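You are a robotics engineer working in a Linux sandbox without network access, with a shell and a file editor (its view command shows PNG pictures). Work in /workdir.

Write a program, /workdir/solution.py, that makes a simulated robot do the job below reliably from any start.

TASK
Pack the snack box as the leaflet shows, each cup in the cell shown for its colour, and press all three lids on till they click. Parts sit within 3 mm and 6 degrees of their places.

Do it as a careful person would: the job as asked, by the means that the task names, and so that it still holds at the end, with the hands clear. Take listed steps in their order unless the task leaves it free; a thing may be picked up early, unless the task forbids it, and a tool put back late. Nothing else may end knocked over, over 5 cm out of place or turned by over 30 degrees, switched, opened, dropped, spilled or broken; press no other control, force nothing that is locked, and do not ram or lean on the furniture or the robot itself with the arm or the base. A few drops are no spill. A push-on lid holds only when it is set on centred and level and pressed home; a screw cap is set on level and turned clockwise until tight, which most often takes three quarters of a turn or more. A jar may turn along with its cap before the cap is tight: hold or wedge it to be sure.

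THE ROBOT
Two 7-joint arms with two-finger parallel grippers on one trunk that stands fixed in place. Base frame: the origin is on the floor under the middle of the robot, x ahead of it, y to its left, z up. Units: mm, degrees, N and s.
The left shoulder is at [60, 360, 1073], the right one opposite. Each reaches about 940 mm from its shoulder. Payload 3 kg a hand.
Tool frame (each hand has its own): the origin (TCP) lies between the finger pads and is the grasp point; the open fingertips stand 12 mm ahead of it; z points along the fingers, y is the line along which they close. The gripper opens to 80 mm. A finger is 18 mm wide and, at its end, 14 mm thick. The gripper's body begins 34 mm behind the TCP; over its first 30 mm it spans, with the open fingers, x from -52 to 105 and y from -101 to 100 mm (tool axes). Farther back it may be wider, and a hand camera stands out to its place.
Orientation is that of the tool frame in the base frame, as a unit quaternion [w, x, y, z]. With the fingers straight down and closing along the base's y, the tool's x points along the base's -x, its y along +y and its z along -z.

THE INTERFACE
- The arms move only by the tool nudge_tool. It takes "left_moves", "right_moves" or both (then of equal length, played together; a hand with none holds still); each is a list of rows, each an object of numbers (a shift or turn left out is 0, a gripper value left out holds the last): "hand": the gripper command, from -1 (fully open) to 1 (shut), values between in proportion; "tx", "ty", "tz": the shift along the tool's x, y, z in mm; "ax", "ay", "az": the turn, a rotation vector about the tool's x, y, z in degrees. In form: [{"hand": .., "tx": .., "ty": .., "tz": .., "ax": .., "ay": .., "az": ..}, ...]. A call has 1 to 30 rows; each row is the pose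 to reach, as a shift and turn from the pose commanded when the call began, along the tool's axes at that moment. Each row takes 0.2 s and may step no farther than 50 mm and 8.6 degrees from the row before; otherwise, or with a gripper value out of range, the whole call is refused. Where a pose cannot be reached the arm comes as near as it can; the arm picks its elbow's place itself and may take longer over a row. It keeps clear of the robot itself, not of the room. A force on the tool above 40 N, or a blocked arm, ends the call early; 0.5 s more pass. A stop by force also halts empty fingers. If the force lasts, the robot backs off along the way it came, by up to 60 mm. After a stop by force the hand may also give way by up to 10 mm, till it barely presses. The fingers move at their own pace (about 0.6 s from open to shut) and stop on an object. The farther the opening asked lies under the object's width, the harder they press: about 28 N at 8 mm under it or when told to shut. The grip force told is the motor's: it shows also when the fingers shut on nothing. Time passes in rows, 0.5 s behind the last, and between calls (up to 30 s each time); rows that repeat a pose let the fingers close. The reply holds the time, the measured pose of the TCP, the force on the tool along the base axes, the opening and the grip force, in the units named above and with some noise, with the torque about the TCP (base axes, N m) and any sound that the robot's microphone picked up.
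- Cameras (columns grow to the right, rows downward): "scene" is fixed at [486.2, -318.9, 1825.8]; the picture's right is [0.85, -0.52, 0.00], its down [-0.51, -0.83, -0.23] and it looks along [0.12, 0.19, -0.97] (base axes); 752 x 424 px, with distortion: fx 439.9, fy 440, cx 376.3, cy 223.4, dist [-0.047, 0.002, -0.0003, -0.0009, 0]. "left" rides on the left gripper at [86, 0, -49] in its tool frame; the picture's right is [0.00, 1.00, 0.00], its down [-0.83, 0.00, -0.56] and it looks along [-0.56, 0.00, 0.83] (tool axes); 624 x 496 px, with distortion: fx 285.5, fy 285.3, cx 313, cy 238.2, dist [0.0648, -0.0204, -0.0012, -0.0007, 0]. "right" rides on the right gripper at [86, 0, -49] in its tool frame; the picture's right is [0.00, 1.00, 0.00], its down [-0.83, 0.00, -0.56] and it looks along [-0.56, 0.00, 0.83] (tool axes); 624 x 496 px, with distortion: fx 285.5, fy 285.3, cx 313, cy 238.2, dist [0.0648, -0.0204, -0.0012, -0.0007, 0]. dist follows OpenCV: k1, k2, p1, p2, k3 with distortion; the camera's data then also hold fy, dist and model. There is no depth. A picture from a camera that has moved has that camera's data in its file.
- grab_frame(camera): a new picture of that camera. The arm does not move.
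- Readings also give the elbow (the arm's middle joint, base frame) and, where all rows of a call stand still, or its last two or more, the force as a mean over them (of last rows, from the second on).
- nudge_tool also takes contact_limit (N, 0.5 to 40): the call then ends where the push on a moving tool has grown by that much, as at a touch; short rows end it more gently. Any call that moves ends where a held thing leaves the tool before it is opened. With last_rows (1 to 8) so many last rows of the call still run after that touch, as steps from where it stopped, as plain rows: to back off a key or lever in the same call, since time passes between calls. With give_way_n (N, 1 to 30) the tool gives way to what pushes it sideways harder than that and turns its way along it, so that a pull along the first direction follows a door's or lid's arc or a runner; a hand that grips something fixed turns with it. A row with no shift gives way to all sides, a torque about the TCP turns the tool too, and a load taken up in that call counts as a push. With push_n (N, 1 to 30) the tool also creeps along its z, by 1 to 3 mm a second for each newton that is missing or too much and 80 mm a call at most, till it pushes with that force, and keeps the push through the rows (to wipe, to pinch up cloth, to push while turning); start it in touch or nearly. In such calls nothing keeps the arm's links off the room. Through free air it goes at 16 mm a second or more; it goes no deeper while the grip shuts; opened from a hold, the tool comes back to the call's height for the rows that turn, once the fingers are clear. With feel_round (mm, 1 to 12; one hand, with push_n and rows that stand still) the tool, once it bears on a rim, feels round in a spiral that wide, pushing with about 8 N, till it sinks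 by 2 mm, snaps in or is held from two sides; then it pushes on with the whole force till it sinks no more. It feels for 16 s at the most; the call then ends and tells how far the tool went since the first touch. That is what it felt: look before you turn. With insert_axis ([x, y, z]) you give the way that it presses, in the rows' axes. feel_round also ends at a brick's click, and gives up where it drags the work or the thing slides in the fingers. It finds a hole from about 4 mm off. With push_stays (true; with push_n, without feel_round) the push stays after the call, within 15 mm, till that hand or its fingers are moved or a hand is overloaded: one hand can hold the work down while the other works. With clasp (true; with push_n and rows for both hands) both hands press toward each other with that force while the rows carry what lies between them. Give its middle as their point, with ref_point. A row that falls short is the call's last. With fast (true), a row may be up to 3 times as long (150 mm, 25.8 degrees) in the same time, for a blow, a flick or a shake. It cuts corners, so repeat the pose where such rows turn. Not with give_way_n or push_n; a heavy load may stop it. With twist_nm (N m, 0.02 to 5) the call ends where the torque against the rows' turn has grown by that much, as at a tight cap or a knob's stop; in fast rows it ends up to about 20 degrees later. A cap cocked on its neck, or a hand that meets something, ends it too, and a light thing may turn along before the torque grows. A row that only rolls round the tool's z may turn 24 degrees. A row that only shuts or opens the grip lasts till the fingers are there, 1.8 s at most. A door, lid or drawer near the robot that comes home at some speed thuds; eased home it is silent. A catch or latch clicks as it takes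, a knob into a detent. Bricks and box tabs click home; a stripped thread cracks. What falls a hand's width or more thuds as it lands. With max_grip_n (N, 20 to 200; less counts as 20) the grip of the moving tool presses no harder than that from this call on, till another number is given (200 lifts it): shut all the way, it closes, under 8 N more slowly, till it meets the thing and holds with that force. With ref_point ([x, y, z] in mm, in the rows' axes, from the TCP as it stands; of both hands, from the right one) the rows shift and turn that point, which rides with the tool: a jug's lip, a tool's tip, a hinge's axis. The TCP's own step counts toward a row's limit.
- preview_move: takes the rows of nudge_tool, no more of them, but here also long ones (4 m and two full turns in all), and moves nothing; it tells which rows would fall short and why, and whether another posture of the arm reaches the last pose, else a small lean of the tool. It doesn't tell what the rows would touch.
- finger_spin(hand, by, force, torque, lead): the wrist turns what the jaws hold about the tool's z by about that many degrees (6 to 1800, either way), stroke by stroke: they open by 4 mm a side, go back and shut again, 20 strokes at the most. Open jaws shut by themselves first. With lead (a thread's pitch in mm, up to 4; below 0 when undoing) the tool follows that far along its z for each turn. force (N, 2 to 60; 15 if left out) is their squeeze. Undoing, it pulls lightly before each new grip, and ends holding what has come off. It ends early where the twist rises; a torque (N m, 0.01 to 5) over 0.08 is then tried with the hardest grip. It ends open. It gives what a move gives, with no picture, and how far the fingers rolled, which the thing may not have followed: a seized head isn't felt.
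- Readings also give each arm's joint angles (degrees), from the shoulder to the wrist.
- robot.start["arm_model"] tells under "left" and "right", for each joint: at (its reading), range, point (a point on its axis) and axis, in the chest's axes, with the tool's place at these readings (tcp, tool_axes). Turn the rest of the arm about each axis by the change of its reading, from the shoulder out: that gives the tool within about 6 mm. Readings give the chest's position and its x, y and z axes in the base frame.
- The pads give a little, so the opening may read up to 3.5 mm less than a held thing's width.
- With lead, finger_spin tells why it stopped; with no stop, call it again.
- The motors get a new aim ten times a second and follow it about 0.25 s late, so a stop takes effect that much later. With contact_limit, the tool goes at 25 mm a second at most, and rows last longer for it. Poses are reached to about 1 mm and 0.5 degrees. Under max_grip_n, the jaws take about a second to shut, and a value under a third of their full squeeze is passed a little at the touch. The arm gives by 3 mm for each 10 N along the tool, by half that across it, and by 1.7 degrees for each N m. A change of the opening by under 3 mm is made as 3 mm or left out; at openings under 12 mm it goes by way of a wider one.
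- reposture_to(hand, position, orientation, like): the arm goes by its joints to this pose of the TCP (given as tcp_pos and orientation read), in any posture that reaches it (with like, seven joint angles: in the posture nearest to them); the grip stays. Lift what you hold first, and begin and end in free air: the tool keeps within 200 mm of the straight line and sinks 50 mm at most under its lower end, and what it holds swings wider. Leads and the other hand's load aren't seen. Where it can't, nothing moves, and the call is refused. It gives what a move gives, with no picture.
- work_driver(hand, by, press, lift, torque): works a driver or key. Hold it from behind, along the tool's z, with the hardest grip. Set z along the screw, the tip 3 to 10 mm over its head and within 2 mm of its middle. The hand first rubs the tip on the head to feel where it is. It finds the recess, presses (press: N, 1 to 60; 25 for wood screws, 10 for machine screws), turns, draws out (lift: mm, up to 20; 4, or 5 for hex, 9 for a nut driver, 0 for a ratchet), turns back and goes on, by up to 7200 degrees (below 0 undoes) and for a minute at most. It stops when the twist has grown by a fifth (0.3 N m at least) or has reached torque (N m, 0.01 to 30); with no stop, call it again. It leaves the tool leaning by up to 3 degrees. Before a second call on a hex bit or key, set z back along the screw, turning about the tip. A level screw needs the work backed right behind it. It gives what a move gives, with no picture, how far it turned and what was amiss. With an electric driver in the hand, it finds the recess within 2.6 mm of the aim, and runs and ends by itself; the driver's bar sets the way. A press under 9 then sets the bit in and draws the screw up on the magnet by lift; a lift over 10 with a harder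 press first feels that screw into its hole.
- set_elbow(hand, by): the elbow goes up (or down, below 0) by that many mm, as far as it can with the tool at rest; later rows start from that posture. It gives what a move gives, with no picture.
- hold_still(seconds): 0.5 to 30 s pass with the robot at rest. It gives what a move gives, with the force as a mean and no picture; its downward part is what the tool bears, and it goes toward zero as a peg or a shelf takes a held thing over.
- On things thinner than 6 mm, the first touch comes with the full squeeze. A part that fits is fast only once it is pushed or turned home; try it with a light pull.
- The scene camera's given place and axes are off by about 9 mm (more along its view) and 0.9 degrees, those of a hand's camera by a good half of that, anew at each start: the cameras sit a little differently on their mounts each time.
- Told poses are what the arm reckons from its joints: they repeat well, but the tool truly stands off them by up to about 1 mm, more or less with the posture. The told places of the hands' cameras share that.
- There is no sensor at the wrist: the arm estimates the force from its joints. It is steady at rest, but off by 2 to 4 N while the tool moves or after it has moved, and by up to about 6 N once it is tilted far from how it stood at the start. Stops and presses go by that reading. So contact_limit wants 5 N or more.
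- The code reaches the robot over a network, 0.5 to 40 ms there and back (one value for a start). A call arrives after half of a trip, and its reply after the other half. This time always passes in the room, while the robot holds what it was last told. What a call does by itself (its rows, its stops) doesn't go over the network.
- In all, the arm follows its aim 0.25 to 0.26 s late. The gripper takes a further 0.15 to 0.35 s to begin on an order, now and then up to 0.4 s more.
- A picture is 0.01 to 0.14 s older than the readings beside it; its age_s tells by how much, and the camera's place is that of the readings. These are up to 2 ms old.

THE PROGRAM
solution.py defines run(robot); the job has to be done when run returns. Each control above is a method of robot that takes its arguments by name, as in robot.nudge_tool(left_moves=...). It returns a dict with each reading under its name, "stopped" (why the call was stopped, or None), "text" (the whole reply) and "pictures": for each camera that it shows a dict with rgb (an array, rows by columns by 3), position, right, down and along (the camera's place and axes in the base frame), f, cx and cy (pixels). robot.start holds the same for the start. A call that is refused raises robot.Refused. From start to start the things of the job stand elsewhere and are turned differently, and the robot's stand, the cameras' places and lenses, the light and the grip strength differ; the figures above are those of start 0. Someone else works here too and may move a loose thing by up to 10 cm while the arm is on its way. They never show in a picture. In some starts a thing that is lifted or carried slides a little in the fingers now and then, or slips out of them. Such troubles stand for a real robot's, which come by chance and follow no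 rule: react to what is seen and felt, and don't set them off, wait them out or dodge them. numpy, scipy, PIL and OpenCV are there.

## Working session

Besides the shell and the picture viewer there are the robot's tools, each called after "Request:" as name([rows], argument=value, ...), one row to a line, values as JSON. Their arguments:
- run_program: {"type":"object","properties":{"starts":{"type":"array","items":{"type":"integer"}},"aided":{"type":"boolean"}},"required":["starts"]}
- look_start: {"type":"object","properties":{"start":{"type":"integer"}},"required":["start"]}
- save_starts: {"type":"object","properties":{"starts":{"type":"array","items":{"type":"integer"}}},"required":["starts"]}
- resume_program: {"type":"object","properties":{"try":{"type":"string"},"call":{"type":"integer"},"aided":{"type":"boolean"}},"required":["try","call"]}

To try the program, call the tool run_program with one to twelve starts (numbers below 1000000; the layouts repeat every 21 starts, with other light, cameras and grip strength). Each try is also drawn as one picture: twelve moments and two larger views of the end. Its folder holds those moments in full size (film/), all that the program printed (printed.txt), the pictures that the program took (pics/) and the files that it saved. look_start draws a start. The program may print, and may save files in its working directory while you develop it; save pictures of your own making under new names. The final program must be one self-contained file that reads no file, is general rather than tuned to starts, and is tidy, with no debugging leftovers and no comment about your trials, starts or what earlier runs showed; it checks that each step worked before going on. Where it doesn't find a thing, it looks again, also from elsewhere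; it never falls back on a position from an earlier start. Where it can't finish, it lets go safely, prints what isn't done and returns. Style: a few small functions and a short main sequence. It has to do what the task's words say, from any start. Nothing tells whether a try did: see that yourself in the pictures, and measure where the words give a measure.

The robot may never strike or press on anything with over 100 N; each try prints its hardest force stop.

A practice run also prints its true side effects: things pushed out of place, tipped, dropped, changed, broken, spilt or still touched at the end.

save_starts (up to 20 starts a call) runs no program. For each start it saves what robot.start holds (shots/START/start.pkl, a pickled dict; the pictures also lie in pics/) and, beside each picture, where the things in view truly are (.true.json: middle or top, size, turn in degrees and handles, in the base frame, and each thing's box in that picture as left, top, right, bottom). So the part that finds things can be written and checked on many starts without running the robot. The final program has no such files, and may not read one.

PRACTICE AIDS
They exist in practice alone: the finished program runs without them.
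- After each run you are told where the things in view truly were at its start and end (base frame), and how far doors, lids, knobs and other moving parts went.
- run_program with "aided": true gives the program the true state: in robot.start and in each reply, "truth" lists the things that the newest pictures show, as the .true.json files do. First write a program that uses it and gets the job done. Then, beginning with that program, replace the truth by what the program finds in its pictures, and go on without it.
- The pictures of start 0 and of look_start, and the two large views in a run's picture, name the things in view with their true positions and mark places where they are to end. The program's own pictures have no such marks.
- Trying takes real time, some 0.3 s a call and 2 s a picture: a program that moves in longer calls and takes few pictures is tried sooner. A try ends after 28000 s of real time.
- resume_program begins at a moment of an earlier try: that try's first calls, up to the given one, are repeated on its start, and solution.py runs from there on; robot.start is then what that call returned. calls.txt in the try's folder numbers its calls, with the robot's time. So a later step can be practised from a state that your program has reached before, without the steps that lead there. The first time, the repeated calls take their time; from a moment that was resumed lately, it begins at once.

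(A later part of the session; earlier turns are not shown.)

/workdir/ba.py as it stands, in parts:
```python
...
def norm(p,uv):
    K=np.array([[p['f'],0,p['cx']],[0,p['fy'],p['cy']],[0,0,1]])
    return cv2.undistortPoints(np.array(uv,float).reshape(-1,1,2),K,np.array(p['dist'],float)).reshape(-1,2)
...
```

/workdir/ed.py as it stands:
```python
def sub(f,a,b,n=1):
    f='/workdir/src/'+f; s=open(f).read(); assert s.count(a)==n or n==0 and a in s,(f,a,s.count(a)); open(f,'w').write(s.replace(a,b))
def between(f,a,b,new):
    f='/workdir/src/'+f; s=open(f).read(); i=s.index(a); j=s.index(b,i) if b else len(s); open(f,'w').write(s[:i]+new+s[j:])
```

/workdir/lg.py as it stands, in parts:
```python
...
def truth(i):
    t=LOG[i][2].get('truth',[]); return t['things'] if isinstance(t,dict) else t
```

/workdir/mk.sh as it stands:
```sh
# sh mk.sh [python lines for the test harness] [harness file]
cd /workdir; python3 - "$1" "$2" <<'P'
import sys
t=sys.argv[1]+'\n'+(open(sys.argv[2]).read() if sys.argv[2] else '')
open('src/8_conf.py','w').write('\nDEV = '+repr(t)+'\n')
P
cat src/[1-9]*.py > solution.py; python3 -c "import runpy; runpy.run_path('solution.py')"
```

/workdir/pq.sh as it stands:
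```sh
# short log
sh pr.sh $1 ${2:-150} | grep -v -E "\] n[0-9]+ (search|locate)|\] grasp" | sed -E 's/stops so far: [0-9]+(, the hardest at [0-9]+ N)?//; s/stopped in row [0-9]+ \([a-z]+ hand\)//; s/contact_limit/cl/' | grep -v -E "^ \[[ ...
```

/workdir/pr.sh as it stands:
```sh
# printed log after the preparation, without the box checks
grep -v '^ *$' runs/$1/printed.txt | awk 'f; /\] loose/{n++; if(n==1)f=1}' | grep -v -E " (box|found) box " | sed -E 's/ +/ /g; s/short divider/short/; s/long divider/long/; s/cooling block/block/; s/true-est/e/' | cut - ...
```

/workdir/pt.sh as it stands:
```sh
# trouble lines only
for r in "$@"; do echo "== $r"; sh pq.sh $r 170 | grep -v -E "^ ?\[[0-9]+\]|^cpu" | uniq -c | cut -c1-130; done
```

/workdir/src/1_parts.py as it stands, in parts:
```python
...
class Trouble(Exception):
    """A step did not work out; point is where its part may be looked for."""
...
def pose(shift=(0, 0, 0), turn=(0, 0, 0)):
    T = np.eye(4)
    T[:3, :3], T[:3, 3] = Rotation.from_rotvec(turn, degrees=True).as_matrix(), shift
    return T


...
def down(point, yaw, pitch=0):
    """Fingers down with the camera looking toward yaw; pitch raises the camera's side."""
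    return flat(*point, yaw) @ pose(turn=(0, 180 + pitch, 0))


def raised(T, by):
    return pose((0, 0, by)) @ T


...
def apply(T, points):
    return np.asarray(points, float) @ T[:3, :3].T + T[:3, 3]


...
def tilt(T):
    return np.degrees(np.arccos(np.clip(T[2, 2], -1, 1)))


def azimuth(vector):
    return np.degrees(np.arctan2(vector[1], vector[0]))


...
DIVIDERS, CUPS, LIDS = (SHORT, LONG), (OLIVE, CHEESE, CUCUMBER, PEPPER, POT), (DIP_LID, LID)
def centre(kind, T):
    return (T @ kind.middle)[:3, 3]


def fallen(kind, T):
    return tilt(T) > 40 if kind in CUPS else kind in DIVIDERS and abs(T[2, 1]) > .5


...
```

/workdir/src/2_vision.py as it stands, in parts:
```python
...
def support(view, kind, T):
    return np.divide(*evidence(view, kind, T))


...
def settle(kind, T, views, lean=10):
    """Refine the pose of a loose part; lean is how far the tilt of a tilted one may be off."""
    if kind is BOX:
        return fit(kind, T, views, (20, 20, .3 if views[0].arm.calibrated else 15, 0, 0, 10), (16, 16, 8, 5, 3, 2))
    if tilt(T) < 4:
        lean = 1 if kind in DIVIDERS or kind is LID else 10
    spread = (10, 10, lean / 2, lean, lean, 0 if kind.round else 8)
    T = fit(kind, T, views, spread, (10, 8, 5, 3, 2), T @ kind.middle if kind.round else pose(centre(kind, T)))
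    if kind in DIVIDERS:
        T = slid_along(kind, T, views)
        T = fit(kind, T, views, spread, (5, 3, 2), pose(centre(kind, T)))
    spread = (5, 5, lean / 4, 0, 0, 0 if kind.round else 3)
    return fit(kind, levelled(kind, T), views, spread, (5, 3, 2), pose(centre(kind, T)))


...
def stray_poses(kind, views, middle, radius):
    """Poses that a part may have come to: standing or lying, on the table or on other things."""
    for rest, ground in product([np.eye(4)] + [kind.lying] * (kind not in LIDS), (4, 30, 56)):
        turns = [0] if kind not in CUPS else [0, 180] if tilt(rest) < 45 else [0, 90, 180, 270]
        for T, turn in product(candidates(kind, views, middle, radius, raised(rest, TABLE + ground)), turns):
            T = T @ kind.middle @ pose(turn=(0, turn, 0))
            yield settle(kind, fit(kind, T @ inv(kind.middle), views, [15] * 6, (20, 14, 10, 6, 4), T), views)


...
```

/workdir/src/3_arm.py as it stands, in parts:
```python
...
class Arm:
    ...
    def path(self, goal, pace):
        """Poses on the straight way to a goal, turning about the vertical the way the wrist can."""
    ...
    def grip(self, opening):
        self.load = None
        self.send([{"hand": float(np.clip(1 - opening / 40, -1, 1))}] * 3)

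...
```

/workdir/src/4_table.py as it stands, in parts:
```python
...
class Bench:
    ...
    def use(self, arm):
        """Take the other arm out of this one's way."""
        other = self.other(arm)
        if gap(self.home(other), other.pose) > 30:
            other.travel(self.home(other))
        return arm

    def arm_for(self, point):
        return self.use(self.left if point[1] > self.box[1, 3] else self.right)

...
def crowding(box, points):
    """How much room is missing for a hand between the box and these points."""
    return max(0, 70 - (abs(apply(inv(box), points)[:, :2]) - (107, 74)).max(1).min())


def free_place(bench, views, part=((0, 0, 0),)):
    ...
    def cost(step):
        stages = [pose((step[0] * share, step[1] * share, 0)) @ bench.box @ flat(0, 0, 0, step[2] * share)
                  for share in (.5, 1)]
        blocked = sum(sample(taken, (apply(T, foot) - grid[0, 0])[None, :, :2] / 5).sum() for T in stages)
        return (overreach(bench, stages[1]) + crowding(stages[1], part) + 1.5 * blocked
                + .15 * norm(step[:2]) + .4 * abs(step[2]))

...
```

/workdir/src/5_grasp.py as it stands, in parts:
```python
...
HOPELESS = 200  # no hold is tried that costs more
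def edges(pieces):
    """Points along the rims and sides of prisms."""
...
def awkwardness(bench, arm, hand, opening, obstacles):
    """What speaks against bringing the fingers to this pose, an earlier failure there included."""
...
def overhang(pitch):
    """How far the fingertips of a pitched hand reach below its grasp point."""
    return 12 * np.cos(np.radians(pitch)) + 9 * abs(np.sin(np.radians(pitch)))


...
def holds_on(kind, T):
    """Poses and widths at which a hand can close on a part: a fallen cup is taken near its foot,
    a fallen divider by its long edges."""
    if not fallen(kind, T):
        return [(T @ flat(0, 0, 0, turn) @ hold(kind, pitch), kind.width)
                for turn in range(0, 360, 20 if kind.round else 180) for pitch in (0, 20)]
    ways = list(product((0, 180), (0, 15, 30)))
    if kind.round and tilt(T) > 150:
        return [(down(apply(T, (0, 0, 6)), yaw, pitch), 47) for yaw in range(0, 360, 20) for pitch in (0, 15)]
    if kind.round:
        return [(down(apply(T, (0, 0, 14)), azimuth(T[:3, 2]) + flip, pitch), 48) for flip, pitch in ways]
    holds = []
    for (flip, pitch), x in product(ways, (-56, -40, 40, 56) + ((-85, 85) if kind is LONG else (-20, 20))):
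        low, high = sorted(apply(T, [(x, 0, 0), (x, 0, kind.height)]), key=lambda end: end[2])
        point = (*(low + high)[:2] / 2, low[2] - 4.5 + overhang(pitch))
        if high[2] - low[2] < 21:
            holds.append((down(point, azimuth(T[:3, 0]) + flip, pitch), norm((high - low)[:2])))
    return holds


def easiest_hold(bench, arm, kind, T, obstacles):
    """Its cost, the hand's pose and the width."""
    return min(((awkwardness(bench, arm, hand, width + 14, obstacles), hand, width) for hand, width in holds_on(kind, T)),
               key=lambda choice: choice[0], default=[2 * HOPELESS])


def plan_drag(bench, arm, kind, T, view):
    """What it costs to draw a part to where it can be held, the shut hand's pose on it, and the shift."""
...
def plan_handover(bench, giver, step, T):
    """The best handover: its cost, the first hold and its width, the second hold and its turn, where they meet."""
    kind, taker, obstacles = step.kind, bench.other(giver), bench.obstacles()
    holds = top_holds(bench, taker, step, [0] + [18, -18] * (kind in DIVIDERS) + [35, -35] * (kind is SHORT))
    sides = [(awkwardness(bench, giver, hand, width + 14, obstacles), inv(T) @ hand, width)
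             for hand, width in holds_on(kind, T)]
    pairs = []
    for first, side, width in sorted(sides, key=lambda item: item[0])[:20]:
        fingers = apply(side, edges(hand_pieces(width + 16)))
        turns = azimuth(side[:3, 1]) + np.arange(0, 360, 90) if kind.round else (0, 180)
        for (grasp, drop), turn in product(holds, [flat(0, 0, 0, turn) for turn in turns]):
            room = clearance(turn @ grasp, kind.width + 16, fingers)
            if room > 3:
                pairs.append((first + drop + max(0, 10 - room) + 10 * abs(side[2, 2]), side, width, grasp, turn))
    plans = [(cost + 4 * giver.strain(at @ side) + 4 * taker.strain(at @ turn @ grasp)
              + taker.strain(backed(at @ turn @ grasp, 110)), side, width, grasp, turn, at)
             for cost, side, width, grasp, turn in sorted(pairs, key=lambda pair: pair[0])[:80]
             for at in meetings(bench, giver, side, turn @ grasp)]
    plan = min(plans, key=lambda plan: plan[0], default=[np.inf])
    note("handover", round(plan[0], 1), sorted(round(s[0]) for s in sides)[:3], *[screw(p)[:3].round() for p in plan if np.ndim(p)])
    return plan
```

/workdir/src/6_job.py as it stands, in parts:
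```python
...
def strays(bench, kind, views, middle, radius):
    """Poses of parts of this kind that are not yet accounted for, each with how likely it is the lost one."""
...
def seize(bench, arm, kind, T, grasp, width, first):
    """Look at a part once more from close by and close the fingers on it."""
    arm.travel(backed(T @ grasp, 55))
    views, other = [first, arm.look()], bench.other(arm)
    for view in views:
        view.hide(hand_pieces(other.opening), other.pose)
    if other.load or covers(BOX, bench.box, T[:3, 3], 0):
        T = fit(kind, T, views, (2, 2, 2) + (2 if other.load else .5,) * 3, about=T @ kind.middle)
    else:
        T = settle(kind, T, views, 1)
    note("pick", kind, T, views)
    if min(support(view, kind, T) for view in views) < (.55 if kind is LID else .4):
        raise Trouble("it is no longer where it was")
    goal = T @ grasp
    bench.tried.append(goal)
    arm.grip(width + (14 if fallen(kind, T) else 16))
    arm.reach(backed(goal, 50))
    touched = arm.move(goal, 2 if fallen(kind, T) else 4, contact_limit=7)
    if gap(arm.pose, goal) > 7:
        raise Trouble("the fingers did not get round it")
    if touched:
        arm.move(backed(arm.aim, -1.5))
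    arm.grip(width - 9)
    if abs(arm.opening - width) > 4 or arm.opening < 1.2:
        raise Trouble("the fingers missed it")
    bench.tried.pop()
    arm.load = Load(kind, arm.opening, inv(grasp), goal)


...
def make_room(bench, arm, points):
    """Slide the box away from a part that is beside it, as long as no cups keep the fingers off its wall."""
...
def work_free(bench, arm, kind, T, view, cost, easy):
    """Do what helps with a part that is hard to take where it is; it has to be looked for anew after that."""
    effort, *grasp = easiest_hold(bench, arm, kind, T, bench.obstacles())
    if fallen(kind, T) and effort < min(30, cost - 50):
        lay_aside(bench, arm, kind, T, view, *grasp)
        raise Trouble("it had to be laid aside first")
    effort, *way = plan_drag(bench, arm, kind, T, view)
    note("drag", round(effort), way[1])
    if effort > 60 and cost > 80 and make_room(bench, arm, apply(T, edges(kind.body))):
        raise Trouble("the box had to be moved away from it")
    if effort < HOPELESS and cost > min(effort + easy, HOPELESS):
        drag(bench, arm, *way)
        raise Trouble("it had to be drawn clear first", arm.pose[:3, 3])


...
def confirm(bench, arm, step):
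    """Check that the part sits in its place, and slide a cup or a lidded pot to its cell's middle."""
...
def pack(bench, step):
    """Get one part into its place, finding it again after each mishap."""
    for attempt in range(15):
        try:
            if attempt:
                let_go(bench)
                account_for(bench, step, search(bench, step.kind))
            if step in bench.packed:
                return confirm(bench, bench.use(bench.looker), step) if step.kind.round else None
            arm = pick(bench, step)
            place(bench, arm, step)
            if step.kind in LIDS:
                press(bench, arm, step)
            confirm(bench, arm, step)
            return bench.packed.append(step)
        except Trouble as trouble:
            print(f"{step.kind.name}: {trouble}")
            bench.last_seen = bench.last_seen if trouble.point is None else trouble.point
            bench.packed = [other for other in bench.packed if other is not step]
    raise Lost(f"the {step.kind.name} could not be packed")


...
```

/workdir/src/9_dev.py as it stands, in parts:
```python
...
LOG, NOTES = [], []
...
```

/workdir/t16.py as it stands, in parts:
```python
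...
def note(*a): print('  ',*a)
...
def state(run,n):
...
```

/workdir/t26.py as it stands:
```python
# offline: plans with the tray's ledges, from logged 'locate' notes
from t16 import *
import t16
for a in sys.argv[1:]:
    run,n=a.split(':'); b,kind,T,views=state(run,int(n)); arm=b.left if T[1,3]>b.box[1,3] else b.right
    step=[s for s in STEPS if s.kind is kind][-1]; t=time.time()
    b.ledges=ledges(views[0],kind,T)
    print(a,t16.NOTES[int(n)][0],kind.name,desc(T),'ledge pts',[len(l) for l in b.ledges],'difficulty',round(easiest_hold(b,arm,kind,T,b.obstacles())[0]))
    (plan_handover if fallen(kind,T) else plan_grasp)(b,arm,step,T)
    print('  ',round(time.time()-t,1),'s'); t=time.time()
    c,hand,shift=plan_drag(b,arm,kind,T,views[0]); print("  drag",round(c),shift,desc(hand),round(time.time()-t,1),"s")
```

```bash
cd /workdir && cat > tmp/e.py <<'E'
from ed import *
sub('2_vision.py','''    if kind in DIVIDERS:
        T = slid_along''','''    if kind in DIVIDERS and not fallen(kind, T):
        T = slid_along''')
sub('4_table.py','crowding(stages[1], part) + 1.5','.6 * crowding(stages[1], part) + 1.5')
sub('6_job.py','''    effort, *way = plan_drag(bench, arm, kind, T, view)
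    note("drag", round(effort), way[1])
    if effort > 60 and cost > 80 and make_room(bench, arm, apply(T, edges(kind.body))):
        raise Trouble("the box had to be moved away from it")
''','''    if cost > 80 and make_room(bench, arm, apply(T, edges(kind.body))):
        raise Trouble("the box had to be moved away from it")
    effort, *way = plan_drag(bench, arm, kind, T, view)
    note("drag", round(effort), way[1])
''')
sub('6_job.py','''    arm.grip(width - 9)
    if abs''','''    with suppress(Trouble):  # fingertips that rest on the table may trip the force stop as they close
        arm.grip(width - 9)
    if abs''')
sub('6_job.py','''confirm(bench, bench.use(bench.looker), step) if''','''confirm(bench, bench.arm_for(bench.last_seen), step) if''')
sub('6_job.py','''            bench.packed = [other for other in bench.packed if other is not step]
''','''            bench.packed, bench.looker = [other for other in bench.packed if other is not step], None
''')
sub('2_vision.py','''    for rest, ground in product([np.eye(4)] + [kind.lying] * (kind not in LIDS), (4, 30, 56)):''',
'''    leaning = [pose(turn=(lean, 0, 0)) for lean in (-40, 40) if kind in DIVIDERS]
    for rest, ground in product([np.eye(4)] + [kind.lying] * (kind not in LIDS) + leaning, (4, 30, 56)):''')
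E
PYTHONPATH=. python3 tmp/e.py; sh mk.sh; cat t19.py; python3 - <<'E'
import sys; sys.path.insert(0,'/workdir')
from t16 import *
import t16, offl
for run,n in (('020_start22',10),('020_start31',39),('020_start34',60),('020_start26',52),('019_start40',39),('019_start26',59),('018_start40',53)):
    b,kind,T,views=state(run,n); b.last_seen=T[:3,3]+(0,0,70); b.left.far=b.right.far=1000
    b.loose=[l for l in b.loose if l[0] is not kind]
    offl.note=lambda *a:0; t=time.time()
    f=sorted(strays(b,kind,views,T[:3,3],250),key=lambda a:-a[0])
    tr=min([x for x in truth(views[0].index if hasattr(views[0],'index') else t16.NOTES[n][3][1][0]) if x['name'].endswith(kind.name)],key=lambda x:norm(x['centre']-centre(kind,T)))
    print(run,n,'true',tr['centre'],tr['tilt'],round(time.time()-t,1),'s')
    for s,P,_ in f[:3]: print('   ',round(s,2),centre(kind,P),round(tilt(P)),[round(support(v,kind,P),2) for v in views])
E
```

```text
# offline: rerun the search on logged search views
from t16 import *
for a in sys.argv[1:]:
    run,n=a.split(':'); n=int(n); b,kind,T,views=state(run,n); import t16; N=t16.NOTES
    s=N[n-1]; b.last_seen=s[2][:3,3]+(0,0,70); b.left.far=max(P[0,3] for _,P in b.loose)+60
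    th=[t for v in N[n][3] for t in truth(v[0]) if t['name'].endswith(kind.name)]
    # the other things: everything in the truth that stands in the rack or the box
    b.loose=[]; b.packed=[]
    first={(t['name'],tuple(t['centre'])) for t in (t16.start['truth']['things'] if isinstance(t16.start['truth'],dict) else t16.start['truth'])}
    for t in {(t['name'],tuple(np.round(t['centre']))):t for v in N[n][3] for t in truth(v[0])}.values():
        k=[k for k in KINDS.values() if t['name'].endswith(k.name) and k is not BOX]
        if k and (k[0] is not kind or t['tilt']==0 and (any(norm(np.subtract(c,t['centre']))<4 for _,c in first) or norm(t['centre'][:2]-b.box[:2,3])<40)):
            b.loose.append((k[0],flat(*t['centre'][:2],t['foot_top_z'][0],t['yaw'])))
    offl.note=lambda *a:0; t=time.time()
    f=sorted(strays(b,kind,views,s[2][:3,3],250),key=lambda a:-a[0])
    print(a,[(t['centre'],t['tilt']) for t in {tuple(t['centre']):t for t in th}.values()],round(time.time()-t),'s')
    seen=[]
    for sc,P,_ in f:
        if len(seen)<3 and all(norm(centre(kind,P)-c)>6 for c in seen): seen.append(centre(kind,P)); print('    ',round(sc,2),centre(kind,P),round(tilt(P)))
020_start22 10 true [587.0, -212.0, 768.0] 37 8.3 s
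    0.98 [ 586.2 -213.   767.1] 37 [np.float64(1.0), np.float64(0.98), np.float64(1.0)]
    0.98 [ 586.2 -213.   767.1] 37 [np.float64(1.0), np.float64(0.98), np.float64(1.0)]
    0.98 [ 586.2 -213.   767.1] 37 [np.float64(1.0), np.float64(0.98), np.float64(1.0)]
020_start31 39 true [520.0, -134.0, 768.0] 38 8.1 s
    0.97 [ 519.5 -133.9  766.6] 39 [np.float64(1.0), np.float64(1.0), np.float64(0.93)]
    0.97 [ 519.5 -133.9  766.6] 39 [np.float64(1.0), np.float64(1.0), np.float64(0.93)]
    0.97 [ 519.5 -133.9  766.6] 39 [np.float64(1.0), np.float64(1.0), np.float64(0.93)]
020_start34 60 true [640.0, 28.0, 770.0] 90 8.4 s
    0.94 [694.7  29.6 765.8] 0 [np.float64(0.86), np.float64(0.96), np.float64(1.0)]
    0.94 [694.7  29.6 765.8] 0 [np.float64(0.86), np.float64(0.96), np.float64(1.0)]
    0.94 [694.7  29.7 765.8] 0 [np.float64(0.86), np.float64(0.96), np.float64(1.0)]
020_start26 52 true [654.0, -170.0, 765.0] 49 8.5 s
    0.97 [ 653.6 -168.4  763.6] 50 [np.float64(1.0), np.float64(1.0), np.float64(0.96)]
    0.97 [ 653.6 -168.4  763.6] 50 [np.float64(1.0), np.float64(1.0), np.float64(0.96)]
    0.97 [ 653.6 -168.4  763.6] 50 [np.float64(1.0), np.float64(1.0), np.float64(0.96)]
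019_start40 39 true [656.0, -64.0, 764.0] 9 7.5 s
    0.95 [655.8 -59.4 765.7] 0 [np.float64(0.98), np.float64(0.96), np.float64(0.96)]
    0.95 [655.8 -59.4 765.7] 0 [np.float64(0.98), np.float64(0.96), np.float64(0.96)]
    0.95 [641.1  29.8 769.9] 26 [np.float64(0.95), np.float64(0.98), np.float64(1.0)]
019_start26 59 true [679.0, -91.0, 746.0] 76 9.6 s
    0.82 [678.  -91.4 743.5] 56 [np.float64(0.7), np.float64(0.89), np.float64(0.81), np.float64(0.78)]
    0.81 [678.  -91.4 743.5] 56 [np.float64(0.69), np.float64(0.88), np.float64(0.81), np.float64(0.78)]
    0.76 [677.9 -91.6 743.4] 55 [np.float64(0.75), np.float64(0.79), np.float64(0.79), np.float64(0.79)]
018_start40 53 true [696.0, -74.0, 746.0] 103 9.0 s
    0.85 [695.5 -73.5 745.6] 100 [np.float64(0.84), np.float64(0.89), np.float64(0.89)]
    0.85 [695.4 -73.5 746. ] 106 [np.float64(0.84), np.float64(0.88), np.float64(0.89)]
    0.85 [695.4 -73.5 746. ] 106 [np.float64(0.84), np.float64(0.88), np.float64(0.89)]
```

```bash
cd /workdir && cat > tmp/e.py <<'E'
from ed import *
between('5_grasp.py','''        point = (*(low + high)[:2] / 2''','    return holds','''        if high[2] - low[2] < 21:
            tips, width = (*(low + high)[:2] / 2, low[2] - 4.5), norm((high - low)[:2])
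        else:
            tips, width = high + (low - high) * 4.5 / (high - low)[2] - (0, 0, 4.5), kind.width
        holds.append((raised(down(tips, azimuth(T[:3, 0]) + flip, pitch), overhang(pitch)), width))
''')
sub('5_grasp.py','''    a fallen divider by its long edges."""''','''    a lying divider by its long edges, and a leaning one is pinched at its top."""''')
sub('5_grasp.py','''             for hand, width in holds_on(kind, T)]
    pairs''','''             for hand, width in holds_on(kind, T) if width > 10]
    pairs''')
sub('5_grasp.py','''    return min(((awkwardness(bench, arm, hand, width + 14, obstacles), hand, width) for hand, width in holds_on(kind, T)),
               key=lambda choice: choice[0], default=[2 * HOPELESS])''','''    return min(((awkwardness(bench, arm, hand, width + 14, obstacles), hand, width)
                for hand, width in holds_on(kind, T)), key=lambda choice: choice[0])''')
E
PYTHONPATH=. python3 tmp/e.py; sed -n '/^def holds_on/,/^def plan_drag/p' src/5_grasp.py; sh mk.sh; python3 t26.py 020_start26:53 019_start34:57 | cut -c1-200;  sh mk.sh "DROPS=(0,1,5); P=.7; KEEP=(0,1,2,3,4,5)" drop.txt
```

```text
def holds_on(kind, T):
    """Poses and widths at which a hand can close on a part: a fallen cup is taken near its foot,
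    a lying divider by its long edges, and a leaning one is pinched at its top."""
    if not fallen(kind, T):
        return [(T @ flat(0, 0, 0, turn) @ hold(kind, pitch), kind.width)
                for turn in range(0, 360, 20 if kind.round else 180) for pitch in (0, 20)]
    ways = list(product((0, 180), (0, 15, 30)))
    if kind.round and tilt(T) > 150:
        return [(down(apply(T, (0, 0, 6)), yaw, pitch), 47) for yaw in range(0, 360, 20) for pitch in (0, 15)]
    if kind.round:
        return [(down(apply(T, (0, 0, 14)), azimuth(T[:3, 2]) + flip, pitch), 48) for flip, pitch in ways]
    holds = []
    for (flip, pitch), x in product(ways, (-56, -40, 40, 56) + ((-85, 85) if kind is LONG else (-20, 20))):
        low, high = sorted(apply(T, [(x, 0, 0), (x, 0, kind.height)]), key=lambda end: end[2])
        if high[2] - low[2] < 21:
            tips, width = (*(low + high)[:2] / 2, low[2] - 4.5), norm((high - low)[:2])
        else:
            tips, width = high + (low - high) * 4.5 / (high - low)[2] - (0, 0, 4.5), kind.width
        holds.append((raised(down(tips, azimuth(T[:3, 0]) + flip, pitch), overhang(pitch)), width))
    return holds


def easiest_hold(bench, arm, kind, T, obstacles):
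    """Its cost, the hand's pose and the width."""
    return min(((awkwardness(bench, arm, hand, width + 14, obstacles), hand, width)
                for hand, width in holds_on(kind, T)), key=lambda choice: choice[0])


def plan_drag(bench, arm, kind, T, view):
020_start26:53 locate short divider (655.0,-187.0,748.6) y3.3 t49.8 ledge pts [] difficulty 1
   handover inf []
   0.1 s
  drag 29 [-58.7 -12.5   0. ] (654.2,-172.8,775.4) y-86.6 t160.0 8.2 s
019_start34:57 locate short divider (643.3,-292.9,748.9) y-8.5 t68.9 ledge pts [] difficulty 64
   handover 102.0 [64, 64, 64] [-56.   1.  24.] [-35.   0.  42.] [0. 0. 0.] [560.  -0. 930.]
   0.9 s
  drag 13 [40.1 44.6  0. ] (646.7,-270.8,769.5) y51.5 t180.0 6.9 s
```

Request:
run_program(starts=[21,23,24,26,27,28,31,32], aided=true)

```text
start 21: the program ran to its end; ended at 372 s after 222 calls; force stops 0; side effects: none; picture: runs/021_start21/film.png
truly, at the start (base frame, mm): snack box middle [687.0, -24.0, 767.0], turned 174.0 degrees; cooling block middle [591.0, 369.0, 758.0], turned -136.0 degrees; cooling block middle [619.0, 245.0, 758.0], turned -99.0 degrees; cooling block middle [606.0, 158.0, 758.0], turned -99.0 degrees; short divider middle [630.0, -246.0, 772.0], turned -1.0 degrees; short divider middle [630.0, -286.0, 772.0], turned -1.0 degrees; long divider middle [671.0, -206.0, 762.0], turned -1.0 degrees; pepper cup middle [685.0, -453.0, 770.0], turned 17.0 degrees; cucumber cup middle [544.0, -344.0, 768.0], turned -172.0 degrees; cheese cup middle [675.0, -348.0, 770.0], turned -91.0 degrees; olive cup middle [590.0, -430.0, 770.0], turned -91.0 degrees; hummus pot middle [768.0, -333.0, 770.0], turned -94.0 degrees; hummus pot middle [758.0, -432.0, 770.0],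 turned -91.0 degrees; dip lid middle [847.0, -350.0, 754.0], turned -91.0 degrees; dip lid middle [846.0, -433.0, 754.0], turned -91.0 degrees; snack box lid middle [789.0, 218.0, 778.0], turned -99.0 degrees
truly, at the end (base frame, mm): snack box middle [606.0, -27.0, 767.0], turned 174.0 degrees; cooling block middle [673.0, -34.0, 754.0], turned 174.0 degrees; cooling block middle [604.0, -27.0, 754.0], turned 174.0 degrees; cooling block middle [538.0, -19.0, 754.0], turned 174.0 degrees; short divider middle [639.0, -31.0, 768.0], turned 84.0 degrees; short divider middle [573.0, -24.0, 768.0], turned 84.0 degrees; long divider middle [606.0, -27.0, 778.0], turned -6.0 degrees; pepper cup middle [685.0, -454.0, 770.0], turned 17.0 degrees; cucumber cup middle [544.0, -344.0, 768.0], turned -172.0 degrees; cheese cup middle [675.0, -348.0, 770.0], turned -91.0 degrees; olive cup middle [590.0, -430.0, 770.0], turned -91.0 degrees; hummus pot middle [768.0, -333.0, 770.0], turned -94.0 degrees; hummus pot middle [758.0, -432.0, 770.0], turned -91.0 degrees; dip lid middle [847.0, -350.0, 754.0], turned -91.0 degrees; dip lid middle [846.0, -433.0, 754.0], turned -91.0 degrees; snack box lid middle [789.0, 218.0, 778.0], turned -99.0 degrees

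start 23: the program ran to its end; ended at 474 s after 256 calls; force stops 0; side effects: none; picture: runs/021_start23/film.png
truly, at the start (base frame, mm): snack box middle [662.0, 85.0, 767.0], turned -101.0 degrees; cooling block middle [562.0, 458.0, 758.0], turned -59.0 degrees; cooling block middle [568.0, 352.0, 758.0], turned -90.0 degrees; cooling block middle [569.0, 264.0, 758.0], turned -90.0 degrees; short divider middle [560.0, -145.0, 772.0], turned 0.0 degrees; short divider middle [560.0, -185.0, 772.0], turned 0.0 degrees; long divider middle [600.0, -105.0, 762.0], turned 0.0 degrees; pepper cup middle [606.0, -330.0, 770.0], turned -90.0 degrees; cucumber cup middle [705.0, -149.0, 770.0], turned -2.0 degrees; cheese cup middle [606.0, -247.0, 770.0], turned -90.0 degrees; olive cup middle [467.0, -257.0, 766.0], turned -121.0 degrees; hummus pot middle [674.0, -223.0, 770.0], turned 91.0 degrees; hummus pot middle [690.0, -330.0, 770.0], turned -90.0 degrees; dip lid middle [889.0, -263.0, 746.0], turned 10.0 degrees; dip lid middle [826.0, -350.0, 751.0], turned 99.0 degrees; snack box lid middle [750.0, 355.0, 778.0], turned 84.0 degrees
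truly, at the end (base frame, mm): snack box middle [629.0, 48.0, 767.0], turned -102.0 degrees; cooling block middle [562.0, 458.0, 758.0], turned -59.0 degrees; cooling block middle [568.0, 352.0, 758.0], turned -90.0 degrees; cooling block middle [569.0, 264.0, 758.0], turned -90.0 degrees; short divider middle [622.0, 17.0, 768.0], turned -12.0 degrees; short divider middle [564.0, -68.0, 763.0], turned -9.0 degrees; long divider middle [600.0, -105.0, 762.0], turned 0.0 degrees; pepper cup middle [606.0, -330.0, 770.0], turned -90.0 degrees; cucumber cup middle [705.0, -149.0, 770.0], turned -2.0 degrees; cheese cup middle [606.0, -247.0, 770.0], turned -90.0 degrees; olive cup middle [467.0, -257.0, 766.0], turned -121.0 degrees; hummus pot middle [674.0, -223.0, 770.0], turned 91.0 degrees; hummus pot middle [690.0, -330.0, 770.0], turned -90.0 degrees; dip lid middle [889.0, -263.0, 746.0], turned 10.0 degrees; dip lid middle [826.0, -350.0, 751.0], turned 99.0 degrees; snack box lid middle [750.0, 355.0, 778.0], turned 84.0 degrees

start 24: the program ran to its end; ended at 485 s after 249 calls; force stops 2, the hardest at 40 N; side effects: none; picture: runs/021_start24/film.png
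truly, at the start (base frame, mm): snack box middle [604.0, 59.0, 767.0], turned -179.0 degrees; cooling block middle [453.0, 443.0, 758.0], turned -90.0 degrees; cooling block middle [453.0, 355.0, 758.0], turned -90.0 degrees; cooling block middle [391.0, 221.0, 757.0], turned -13.0 degrees; short divider middle [440.0, -168.0, 772.0], turned 4.0 degrees; short divider middle [443.0, -208.0, 772.0], turned 4.0 degrees; long divider middle [477.0, -125.0, 762.0], turned 4.0 degrees; pepper cup middle [498.0, -349.0, 770.0], turned -86.0 degrees; cucumber cup middle [409.0, -272.0, 770.0], turned -86.0 degrees; cheese cup middle [492.0, -267.0, 770.0], turned -86.0 degrees; olive cup middle [414.0, -355.0, 770.0], turned -86.0 degrees; hummus pot middle [564.0, -192.0, 770.0], turned -98.0 degrees; hummus pot middle [571.0, -295.0, 770.0], turned -130.0 degrees; dip lid middle [709.0, -257.0, 752.0], turned 169.0 degrees; dip lid middle [669.0, -338.0, 754.0], turned -86.0 degrees; snack box lid middle [625.0, 355.0, 778.0], turned -90.0 degrees
truly, at the end (base frame, mm): snack box middle [584.0, 98.0, 767.0], turned -179.0 degrees; cooling block middle [453.0, 443.0, 758.0], turned -90.0 degrees; cooling block middle [453.0, 355.0, 758.0], turned -90.0 degrees; cooling block middle [391.0, 221.0, 757.0], turned -13.0 degrees; short divider middle [624.0, 99.0, 745.0], turned 53.0 degrees; short divider middle [551.0, 98.0, 768.0], turned 91.0 degrees; long divider middle [477.0, -125.0, 762.0], turned 4.0 degrees; pepper cup middle [498.0, -349.0, 770.0], turned -86.0 degrees; cucumber cup middle [409.0, -272.0, 770.0], turned -86.0 degrees; cheese cup middle [492.0, -267.0, 770.0], turned -86.0 degrees; olive cup middle [414.0, -355.0, 770.0], turned -86.0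 degrees; hummus pot middle [564.0, -192.0, 770.0], turned -98.0 degrees; hummus pot middle [571.0, -295.0, 770.0], turned -130.0 degrees; dip lid middle [709.0, -257.0, 752.0], turned 169.0 degrees; snack box lid middle [625.0, 355.0, 778.0], turned -90.0 degrees; snack box cup board middle [535.0, -242.0, 749.0], turned -86.0 degrees

start 26: the program ran to its end; ended at 1109 s after 556 calls; force stops 0; side effects: none; picture: runs/021_start26/film.png
truly, at the start (base frame, mm): snack box middle [722.0, 107.0, 767.0], turned 178.0 degrees; cooling block middle [673.0, 461.0, 758.0], turned -97.0 degrees; cooling block middle [663.0, 374.0, 758.0], turned -97.0 degrees; cooling block middle [652.0, 287.0, 758.0], turned -97.0 degrees; short divider middle [653.0, -162.0, 772.0], turned 0.0 degrees; short divider middle [654.0, -202.0, 772.0], turned 0.0 degrees; long divider middle [693.0, -122.0, 762.0], turned 0.0 degrees; pepper cup middle [700.0, -347.0, 770.0], turned -90.0 degrees; cucumber cup middle [585.0, -252.0, 770.0], turned -140.0 degrees; cheese cup middle [780.0, -269.0, 770.0], turned 31.0 degrees; olive cup middle [616.0, -347.0, 770.0], turned -90.0 degrees; hummus pot middle [778.0, -174.0, 770.0], turned -68.0 degrees; hummus pot middle [784.0, -346.0, 770.0], turned -90.0 degrees; dip lid middle [876.0, -37.0, 746.0], turned 110.0 degrees; dip lid middle [872.0, -346.0, 754.0], turned -90.0 degrees; snack box lid middle [833.0, 353.0, 778.0], turned -97.0 degrees
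truly, at the end (base frame, mm): snack box middle [661.0, 0.0, 767.0], turned 178.0 degrees; cooling block middle [673.0, 461.0, 758.0], turned -97.0 degrees; cooling block middle [663.0, 374.0, 758.0], turned -97.0 degrees; cooling block middle [652.0, 287.0, 758.0], turned -97.0 degrees; short divider middle [649.0, -186.0, 759.0], turned 4.0 degrees; short divider middle [694.0, 0.0, 768.0], turned 88.0 degrees; long divider middle [692.0, -125.0, 762.0], turned 1.0 degrees; pepper cup middle [701.0, -350.0, 770.0], turned -89.0 degrees; cucumber cup middle [585.0, -257.0, 770.0], turned -140.0 degrees; cheese cup middle [780.0, -271.0, 770.0], turned 31.0 degrees; olive cup middle [617.0, -351.0, 770.0], turned -89.0 degrees; hummus pot middle [778.0, -176.0, 770.0], turned -67.0 degrees; hummus pot middle [785.0, -349.0, 770.0], turned -89.0 degrees; dip lid middle [876.0, -37.0, 746.0], turned 110.0 degrees; dip lid middle [872.0, -348.0, 754.0], turned -89.0 degrees; snack box lid middle [833.0, 353.0, 778.0], turned -97.0 degrees

start 27: the program ran to its end; ended at 1596 s after 852 calls; force stops 0; side effects: none; picture: runs/021_start27/film.png
truly, at the start (base frame, mm): snack box middle [805.0, -49.0, 767.0], turned 17.0 degrees; cooling block middle [645.0, 348.0, 758.0], turned 80.0 degrees; cooling block middle [653.0, 255.0, 758.0], turned -90.0 degrees; cooling block middle [665.0, 151.0, 758.0], turned -59.0 degrees; short divider middle [657.0, -247.0, 772.0], turned -1.0 degrees; short divider middle [656.0, -287.0, 772.0], turned -1.0 degrees; long divider middle [698.0, -207.0, 762.0], turned -1.0 degrees; pepper cup middle [699.0, -433.0, 770.0], turned -91.0 degrees; cucumber cup middle [596.0, -351.0, 770.0], turned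 79.0 degrees; cheese cup middle [791.0, -269.0, 770.0], turned 143.0 degrees; olive cup middle [615.0, -431.0, 770.0], turned -91.0 degrees; hummus pot middle [785.0, -351.0, 770.0], turned -91.0 degrees; hummus pot middle [705.0, -354.0, 770.0], turned -115.0 degrees; dip lid middle [871.0, -414.0, 754.0], turned 101.0 degrees; dip lid middle [785.0, -428.0, 754.0], turned -169.0 degrees; snack box lid middle [825.0, 255.0, 778.0], turned -90.0 degrees
truly, at the end (base frame, mm): snack box middle [673.0, -11.0, 767.0], turned 18.0 degrees; cooling block middle [645.0, 348.0, 758.0], turned 80.0 degrees; cooling block middle [653.0, 255.0, 758.0], turned -90.0 degrees; cooling block middle [665.0, 151.0, 758.0], turned -59.0 degrees; short divider middle [227.0, -2.0, 47.0], turned 156.0 degrees; short divider middle [642.0, -22.0, 768.0], turned 109.0 degrees; long divider middle [694.0, 32.0, 794.0], turned 109.0 degrees; pepper cup middle [699.0, -433.0, 770.0], turned -91.0 degrees; cucumber cup middle [596.0, -352.0, 770.0], turned 79.0 degrees; cheese cup middle [791.0, -269.0, 770.0], turned 143.0 degrees; olive cup middle [615.0, -431.0, 770.0], turned -91.0 degrees; hummus pot middle [785.0, -352.0, 770.0], turned -91.0 degrees; hummus pot middle [705.0, -354.0, 770.0], turned -115.0 degrees; dip lid middle [871.0, -415.0, 754.0], turned 101.0 degrees; dip lid middle [785.0, -428.0, 754.0], turned -169.0 degrees; snack box lid middle [825.0, 255.0, 778.0], turned -90.0 degrees

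start 28: the program ran to its end; ended at 387 s after 209 calls; force stops 0; side effects: none; picture: runs/021_start28/film.png
truly, at the start (base frame, mm): snack box middle [732.0, -69.0, 767.0], turned -166.0 degrees; cooling block middle [644.0, 336.0, 758.0], turned -87.0 degrees; cooling block middle [608.0, 254.0, 758.0], turned -86.0 degrees; cooling block middle [667.0, 125.0, 758.0], turned -178.0 degrees; short divider middle [660.0, -245.0, 772.0], turned 0.0 degrees; short divider middle [660.0, -285.0, 772.0], turned 0.0 degrees; long divider middle [700.0, -205.0, 762.0], turned 0.0 degrees; pepper cup middle [706.0, -430.0, 770.0], turned -90.0 degrees; cucumber cup middle [622.0, -347.0, 770.0], turned -90.0 degrees; cheese cup middle [706.0, -347.0, 770.0], turned -90.0 degrees; olive cup middle [595.0, -433.0, 770.0], turned -34.0 degrees; hummus pot middle [802.0, -324.0, 770.0], turned -165.0 degrees; hummus pot middle [821.0, -438.0, 770.0], turned -159.0 degrees; dip lid middle [937.0, -333.0, 751.0], turned 120.0 degrees; dip lid middle [926.0, -434.0, 752.0], turned 176.0 degrees; snack box lid middle [821.0, 258.0, 778.0], turned -87.0 degrees
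truly, at the end (base frame, mm): snack box middle [667.0, -32.0, 767.0], turned -167.0 degrees; cooling block middle [644.0, 336.0, 758.0], turned -87.0 degrees; cooling block middle [608.0, 254.0, 758.0], turned -86.0 degrees; cooling block middle [667.0, 125.0, 758.0], turned -178.0 degrees; short divider middle [672.0, -29.0, 773.0], turned 138.0 degrees; short divider middle [634.0, -40.0, 768.0], turned 103.0 degrees; long divider middle [700.0, -205.0, 762.0], turned 0.0 degrees; pepper cup middle [706.0, -430.0, 770.0], turned -90.0 degrees; cucumber cup middle [622.0, -348.0, 770.0], turned -90.0 degrees; cheese cup middle [705.0, -348.0, 770.0], turned -89.0 degrees; olive cup middle [595.0, -434.0, 770.0], turned -34.0 degrees; hummus pot middle [802.0, -324.0, 770.0], turned -165.0 degrees; hummus pot middle [821.0, -438.0, 770.0], turned -158.0 degrees; dip lid middle [937.0, -333.0, 751.0], turned 121.0 degrees; dip lid middle [926.0, -434.0, 752.0], turned 176.0 degrees; snack box lid middle [821.0, 258.0, 778.0], turned -87.0 degrees

start 31: the program ran to its end; ended at 684 s after 354 calls; force stops 0; side effects: none; picture: runs/021_start31/film.png
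truly, at the start (base frame, mm): snack box middle [674.0, 60.0, 767.0], turned -96.0 degrees; cooling block middle [569.0, 422.0, 758.0], turned -89.0 degrees; cooling block middle [570.0, 334.0, 758.0], turned -89.0 degrees; cooling block middle [571.0, 246.0, 758.0], turned -89.0 degrees; short divider middle [557.0, -165.0, 772.0], turned 2.0 degrees; short divider middle [558.0, -205.0, 772.0], turned 2.0 degrees; long divider middle [595.0, -123.0, 762.0], turned 2.0 degrees; pepper cup middle [592.0, -351.0, 770.0], turned 11.0 degrees; cucumber cup middle [523.0, -268.0, 770.0], turned -88.0 degrees; cheese cup middle [607.0, -265.0, 770.0], turned -88.0 degrees; olive cup middle [480.0, -351.0, 768.0], turned 57.0 degrees; hummus pot middle [702.0, -273.0, 770.0], turned -179.0 degrees; hummus pot middle [694.0, -345.0, 770.0], turned -88.0 degrees; dip lid middle [778.0, -259.0, 754.0], turned -88.0 degrees; dip lid middle [781.0, -342.0, 754.0], turned -88.0 degrees; snack box lid middle [742.0, 336.0, 778.0], turned -89.0 degrees
truly, at the end (base frame, mm): snack box middle [634.0, 45.0, 767.0], turned -96.0 degrees; cooling block middle [569.0, 422.0, 758.0], turned -89.0 degrees; cooling block middle [570.0, 334.0, 758.0], turned -89.0 degrees; cooling block middle [571.0, 246.0, 758.0], turned -89.0 degrees; short divider middle [637.0, 79.0, 745.0], turned 32.0 degrees; short divider middle [632.0, 12.0, 768.0], turned -6.0 degrees; long divider middle [603.0, -118.0, 762.0], turned 1.0 degrees; pepper cup middle [592.0, -398.0, 764.0], turned 2.0 degrees; cucumber cup middle [526.0, -264.0, 770.0], turned -91.0 degrees; cheese cup middle [613.0, -261.0, 770.0], turned -88.0 degrees; olive cup middle [464.0, -361.0, 762.0], turned 60.0 degrees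; hummus pot middle [708.0, -268.0, 770.0], turned 180.0 degrees; hummus pot middle [695.0, -395.0, 764.0], turned -102.0 degrees; dip lid middle [784.0, -257.0, 754.0], turned -89.0 degrees; dip lid middle [785.0, -342.0, 754.0], turned -89.0 degrees; snack box lid middle [742.0, 336.0, 778.0], turned -89.0 degrees

start 32: the program ran to its end; ended at 792 s after 458 calls; force stops 0; side effects: none; picture: runs/021_start32/film.png
truly, at the start (base frame, mm): snack box middle [702.0, 62.0, 767.0], turned 82.0 degrees; cooling block middle [631.0, 431.0, 758.0], turned -95.0 degrees; cooling block middle [624.0, 344.0, 758.0], turned -95.0 degrees; cooling block middle [616.0, 256.0, 758.0], turned -95.0 degrees; short divider middle [617.0, -150.0, 772.0], turned 1.0 degrees; short divider middle [618.0, -190.0, 772.0], turned 1.0 degrees; long divider middle [656.0, -109.0, 762.0], turned 1.0 degrees; pepper cup middle [668.0, -334.0, 770.0], turned -89.0 degrees; cucumber cup middle [582.0, -253.0, 770.0], turned -89.0 degrees; cheese cup middle [666.0, -251.0, 770.0], turned -89.0 degrees; olive cup middle [584.0, -336.0, 770.0], turned -89.0 degrees; hummus pot middle [750.0, -249.0, 770.0], turned -89.0 degrees; hummus pot middle [752.0, -332.0, 770.0], turned -89.0 degrees; dip lid middle [831.0, -233.0, 754.0], turned 61.0 degrees; dip lid middle [874.0, -337.0, 752.0], turned 4.0 degrees; snack box lid middle [795.0, 330.0, 778.0], turned -95.0 degrees
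truly, at the end (base frame, mm): snack box middle [593.0, 47.0, 767.0], turned 80.0 degrees; cooling block middle [580.0, -19.0, 754.0], turned -100.0 degrees; cooling block middle [592.0, 48.0, 754.0], turned -100.0 degrees; cooling block middle [604.0, 113.0, 754.0], turned -100.0 degrees; short divider middle [588.0, 15.0, 768.0], turned -10.0 degrees; short divider middle [598.0, 79.0, 768.0], turned 170.0 degrees; long divider middle [593.0, 47.0, 778.0], turned 80.0 degrees; pepper cup middle [668.0, -333.0, 770.0], turned -89.0 degrees; cucumber cup middle [582.0, -252.0, 770.0], turned -89.0 degrees; cheese cup middle [666.0, -250.0, 770.0], turned -89.0 degrees; olive cup middle [584.0, -334.0, 770.0], turned -89.0 degrees; hummus pot middle [750.0, -248.0, 770.0], turned -89.0 degrees; hummus pot middle [751.0, -331.0, 770.0], turned -89.0 degrees; dip lid middle [831.0, -232.0, 754.0], turned 61.0 degrees; dip lid middle [874.0, -338.0, 752.0], turned 4.0 degrees; snack box lid middle [795.0, 330.0, 778.0], turned -95.0 degrees
```

```bash
cd /workdir && cat > pu.sh <<'E'
sh pt.sh "$@" | cut -c1-90 | paste -sd'|' | sed -E 's/ +/ /g; s/\|== /\n/g; s/\| 1 /|/g; s/ at row [0-9/+]+//g; s/it had to be //g; s/the fingers did not get round it/MISS/g; s/Stopped, as[^|]*//; s/: the force on the tool[^|]*/40N/g'
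E
sh pu.sh $(ls runs | grep ^021); for s in 23 24 28 31; do echo "== $s"; sh pq.sh 021_start$s 170 | sed -n '/TEST/,$p' | grep -v -E "after|block|short by|cpu|Stopped" | tail -11 | cut -c1-130; done
```

```text
== 021_start21
021_start23|short: TEST drop| 14 short: it is no longer where it was|TEST gave up: short the short divider could not be packed||short: TEST drop|short: the box had to be moved away from it|short: drawn clear first|short: it is no longer where it was|short: 40N|short: TEST drop|TEST gave up: short the hands cannot get at the short divider|Stopped, as the hands cannot get at the short. Not done: short divider, block, coo
021_start26|short: TEST drop|short: it is no longer where it was|short: : the arm was blocked; the commanded pose is now the measured one| 2 short: : the arm was blocked (forearm on something outside); the commanded pose is|short: MISS|short: it is no longer where it was|short: : the arm was blocked; the commanded pose is now the measured one| 8 short: : the arm was blocked (forearm on something outside); the commanded pose is|TEST gave up: short the short divider could not be packed|Stopped, as the short could not be packed. Not done: short divider, block, cooling
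021_start27|short: TEST drop| 2 short: drawn clear first|short: TEST drop|short: it is no longer where it was|short: it may lie on a part of its own colour| 2 short: it does not sit in its place| 5 short: it does not go into its place|short: it does not sit in its place|short: it does not go into its place|short: it does not sit in its place|TEST gave up: short the short divider could not be packed|Stopped, as the short could not be packed. Not done: short divider, block, cooling
021_start28|short: TEST drop|short: it is no longer where it was|short: TEST drop|short: MISS|TEST gave up: short the hands cannot get at the short divider|Stopped, as the hands cannot get at the short. Not done: short divider, block, coo
021_start31|short: TEST drop|short: drawn clear first| 6 short: the fingers missed it|short: MISS|short: TEST drop|TEST gave up: short the hands cannot get at the short divider|Stopped, as the hands cannot get at the short. Not done: short divider, block, coo
021_start32|short: TEST drop|short: TEST drop|short: laid aside first|long: TEST drop|long: it slipped out of the right hand|long: the box had to be moved away from it|long: MISS|long: laid aside first
== 23
[210] n64 stray short (562.4,-83.5,744.6) y-12.2 t41.4 sup [0.99, 0.83, 0.77] | e [ 0.3 -0.3 0.4] y-9.0 t41
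short: it is no longer where it was
[220] n69 stray short (562.7,-83.6,744.8) y-12.0 t41.3 sup [0.99, 0.84, 0.77] | e [ 0. -0.2 0.1] y-9.0 t41
short: it is no longer where it was
[230] n74 stray short (562.6,-83.5,743.9) y-12.1 t41.6 sup [0.99, 0.84, 0.78] | e [ 0.1 -0.4 1.2] y-9.0 t41
short: it is no longer where it was
[240] n79 stray short (562.5,-83.7,744.8) y-12.0 t41.4 sup [0.99, 0.84, 0.74] | e [ 0.2 -0.2 0.2] y-9.0 t41
short: it is no longer where it was
[250] n84 stray short (562.8,-83.7,744.8) y-12.2 t41.3 sup [0.99, 0.82, 0.77] | e [-0.1 -0.1 0.2] y-9.0 t41
short: it is no longer where it was
TEST gave up: short the short divider could not be packed
== 24
[200] handover 43.1 [39, 50, 51] [-56. -10. 24.] [ 0. 0. 42.] [0. 0. 0.] [560. 98. 930.]
[200] drag 19 [-28.3 20.6 0. ]
[203] n41 pick short (439.2,-73.7,741.5) y-156.6 t90.0 sup [0.99, 0.97] | e [-0.4 -0.3 -0.5] y0.0 t90
 [206] right t397.2 {'cl': 7} [381.6, -49.2, 755.2] F [-0.6, 0.1, 1.2] open 61.8 0.1  TOUCH
[211] n42 lifted short (439.6,-73.9,847.2) y103.5 t90.8 sup [0.89] off [ 1.4 6.4 0. -0.6 0.1 3.4] | e [ 0.1 -0.1 0.1] y-1.0 t90
[217] n43 pick short (557.3,104.4,925.7) y-130.2 t47.4 sup [0.87, 0.69] | e [-1.7 -0.5 -1. ] y29.0 t48
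short: TEST drop at row 6/2+14
[239] n45 stray short (643.5,83.8,745.4) y12.9 t90.0 sup [0.92, 0.93, 0.92] | e [-0.3 0.7 -0.4] y53.0 t90
[247] handover 212.1 [201, 202, 204] [-40. -7. 24.] [-35. 0. 42.] [0. 0. 0.] [560. 99. 930.]
[247] drag 1132 [-34.2 -7.3 0. ]
TEST gave up: short the hands cannot get at the short divider
== 28
short: TEST drop at row 9/2+23
[181] n32 stray short (682.6,-13.2,764.1) y-75.4 t68.0 sup [0.98, 0.99, 0.97] | e [-1.3 -1.2 -0. ] y139.0 t68
[185] handover 190.7 [46, 60, 61] [-56. 0. 24.] [-35. 0. 42.] [0. 0. 0.] [560. -35. 930.]
[185] drag 279 [ 10.8 -33.3 0. ]
[187] n36 pick short (682.5,-12.9,764.2) y-76.2 t68.5 sup [0.95, 0.9] | e [-1.1 -1.5 0. ] y139.0 t68
 [189] left t343.7 {'cl': 7} [633.3, 0.2, 807.1] F [-0.7, -1.5, 3.9] open 58.9 0.1  TOUCH
short: the fingers did not get round it
[203] n38 stray short (685.9,-10.0,762.9) y-76.1 t68.2 sup [1.0, 0.99, 0.98] | e [-1.2 -0.7 1.2] y138.0 t68
[207] handover 213.1 [71, 74, 75] [-56. 1. 24.] [-35. 0. 42.] [0. 0. 0.] [560. -31. 930.]
[207] drag 317 [ 10.8 -33.3 0. ]
TEST gave up: short the hands cannot get at the short divider
== 31
short: the fingers did not get round it
[305] n66 stray short (524.9,-207.4,761.7) y89.5 t98.9 sup [0.97, 0.89, 0.9] | e [ 0.3 0.9 -1. ] y-62.0 t98
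[309] handover 34.0 [9, 16, 30] [-40. -6. 23.] [35. 0. 44.] [0. 0. 0.] [560. 45. 930.]
[312] n70 pick short (524.8,-207.3,761.7) y91.8 t98.2 sup [0.89, 0.74] | e [ 0.3 1. -1.2] y-62.0 t98
[319] n71 lifted short (524.0,-207.6,870.8) y92.0 t97.9 sup [0.95] off [ 0.3 0.7 -0.1 0.4 0.3 -0.3] | e [ 0.1 0.4 -0.5] y-62.0 t98
[324] n72 pick short (559.9,46.9,928.7) y-22.5 t47.4 sup [0.92, 1.0] | e [-0.5 -0.8 0.1] y-24.0 t48
short: TEST drop at row 3/2+10
[346] n74 stray short (624.4,99.6,745.3) y176.0 t90.0 sup [0.87, 0.9, 0.89] | e [-0.1 -0.3 -0.3] y32.0 t90
[350] handover 208.0 [197, 198, 204] [-40. 7. 24.] [-35. 0. 42.] [0. 0. 0.] [560. 44. 930.]
[350] drag 1196 [10.8 33.3 0. ]
TEST gave up: short the hands cannot get at the short divider
```

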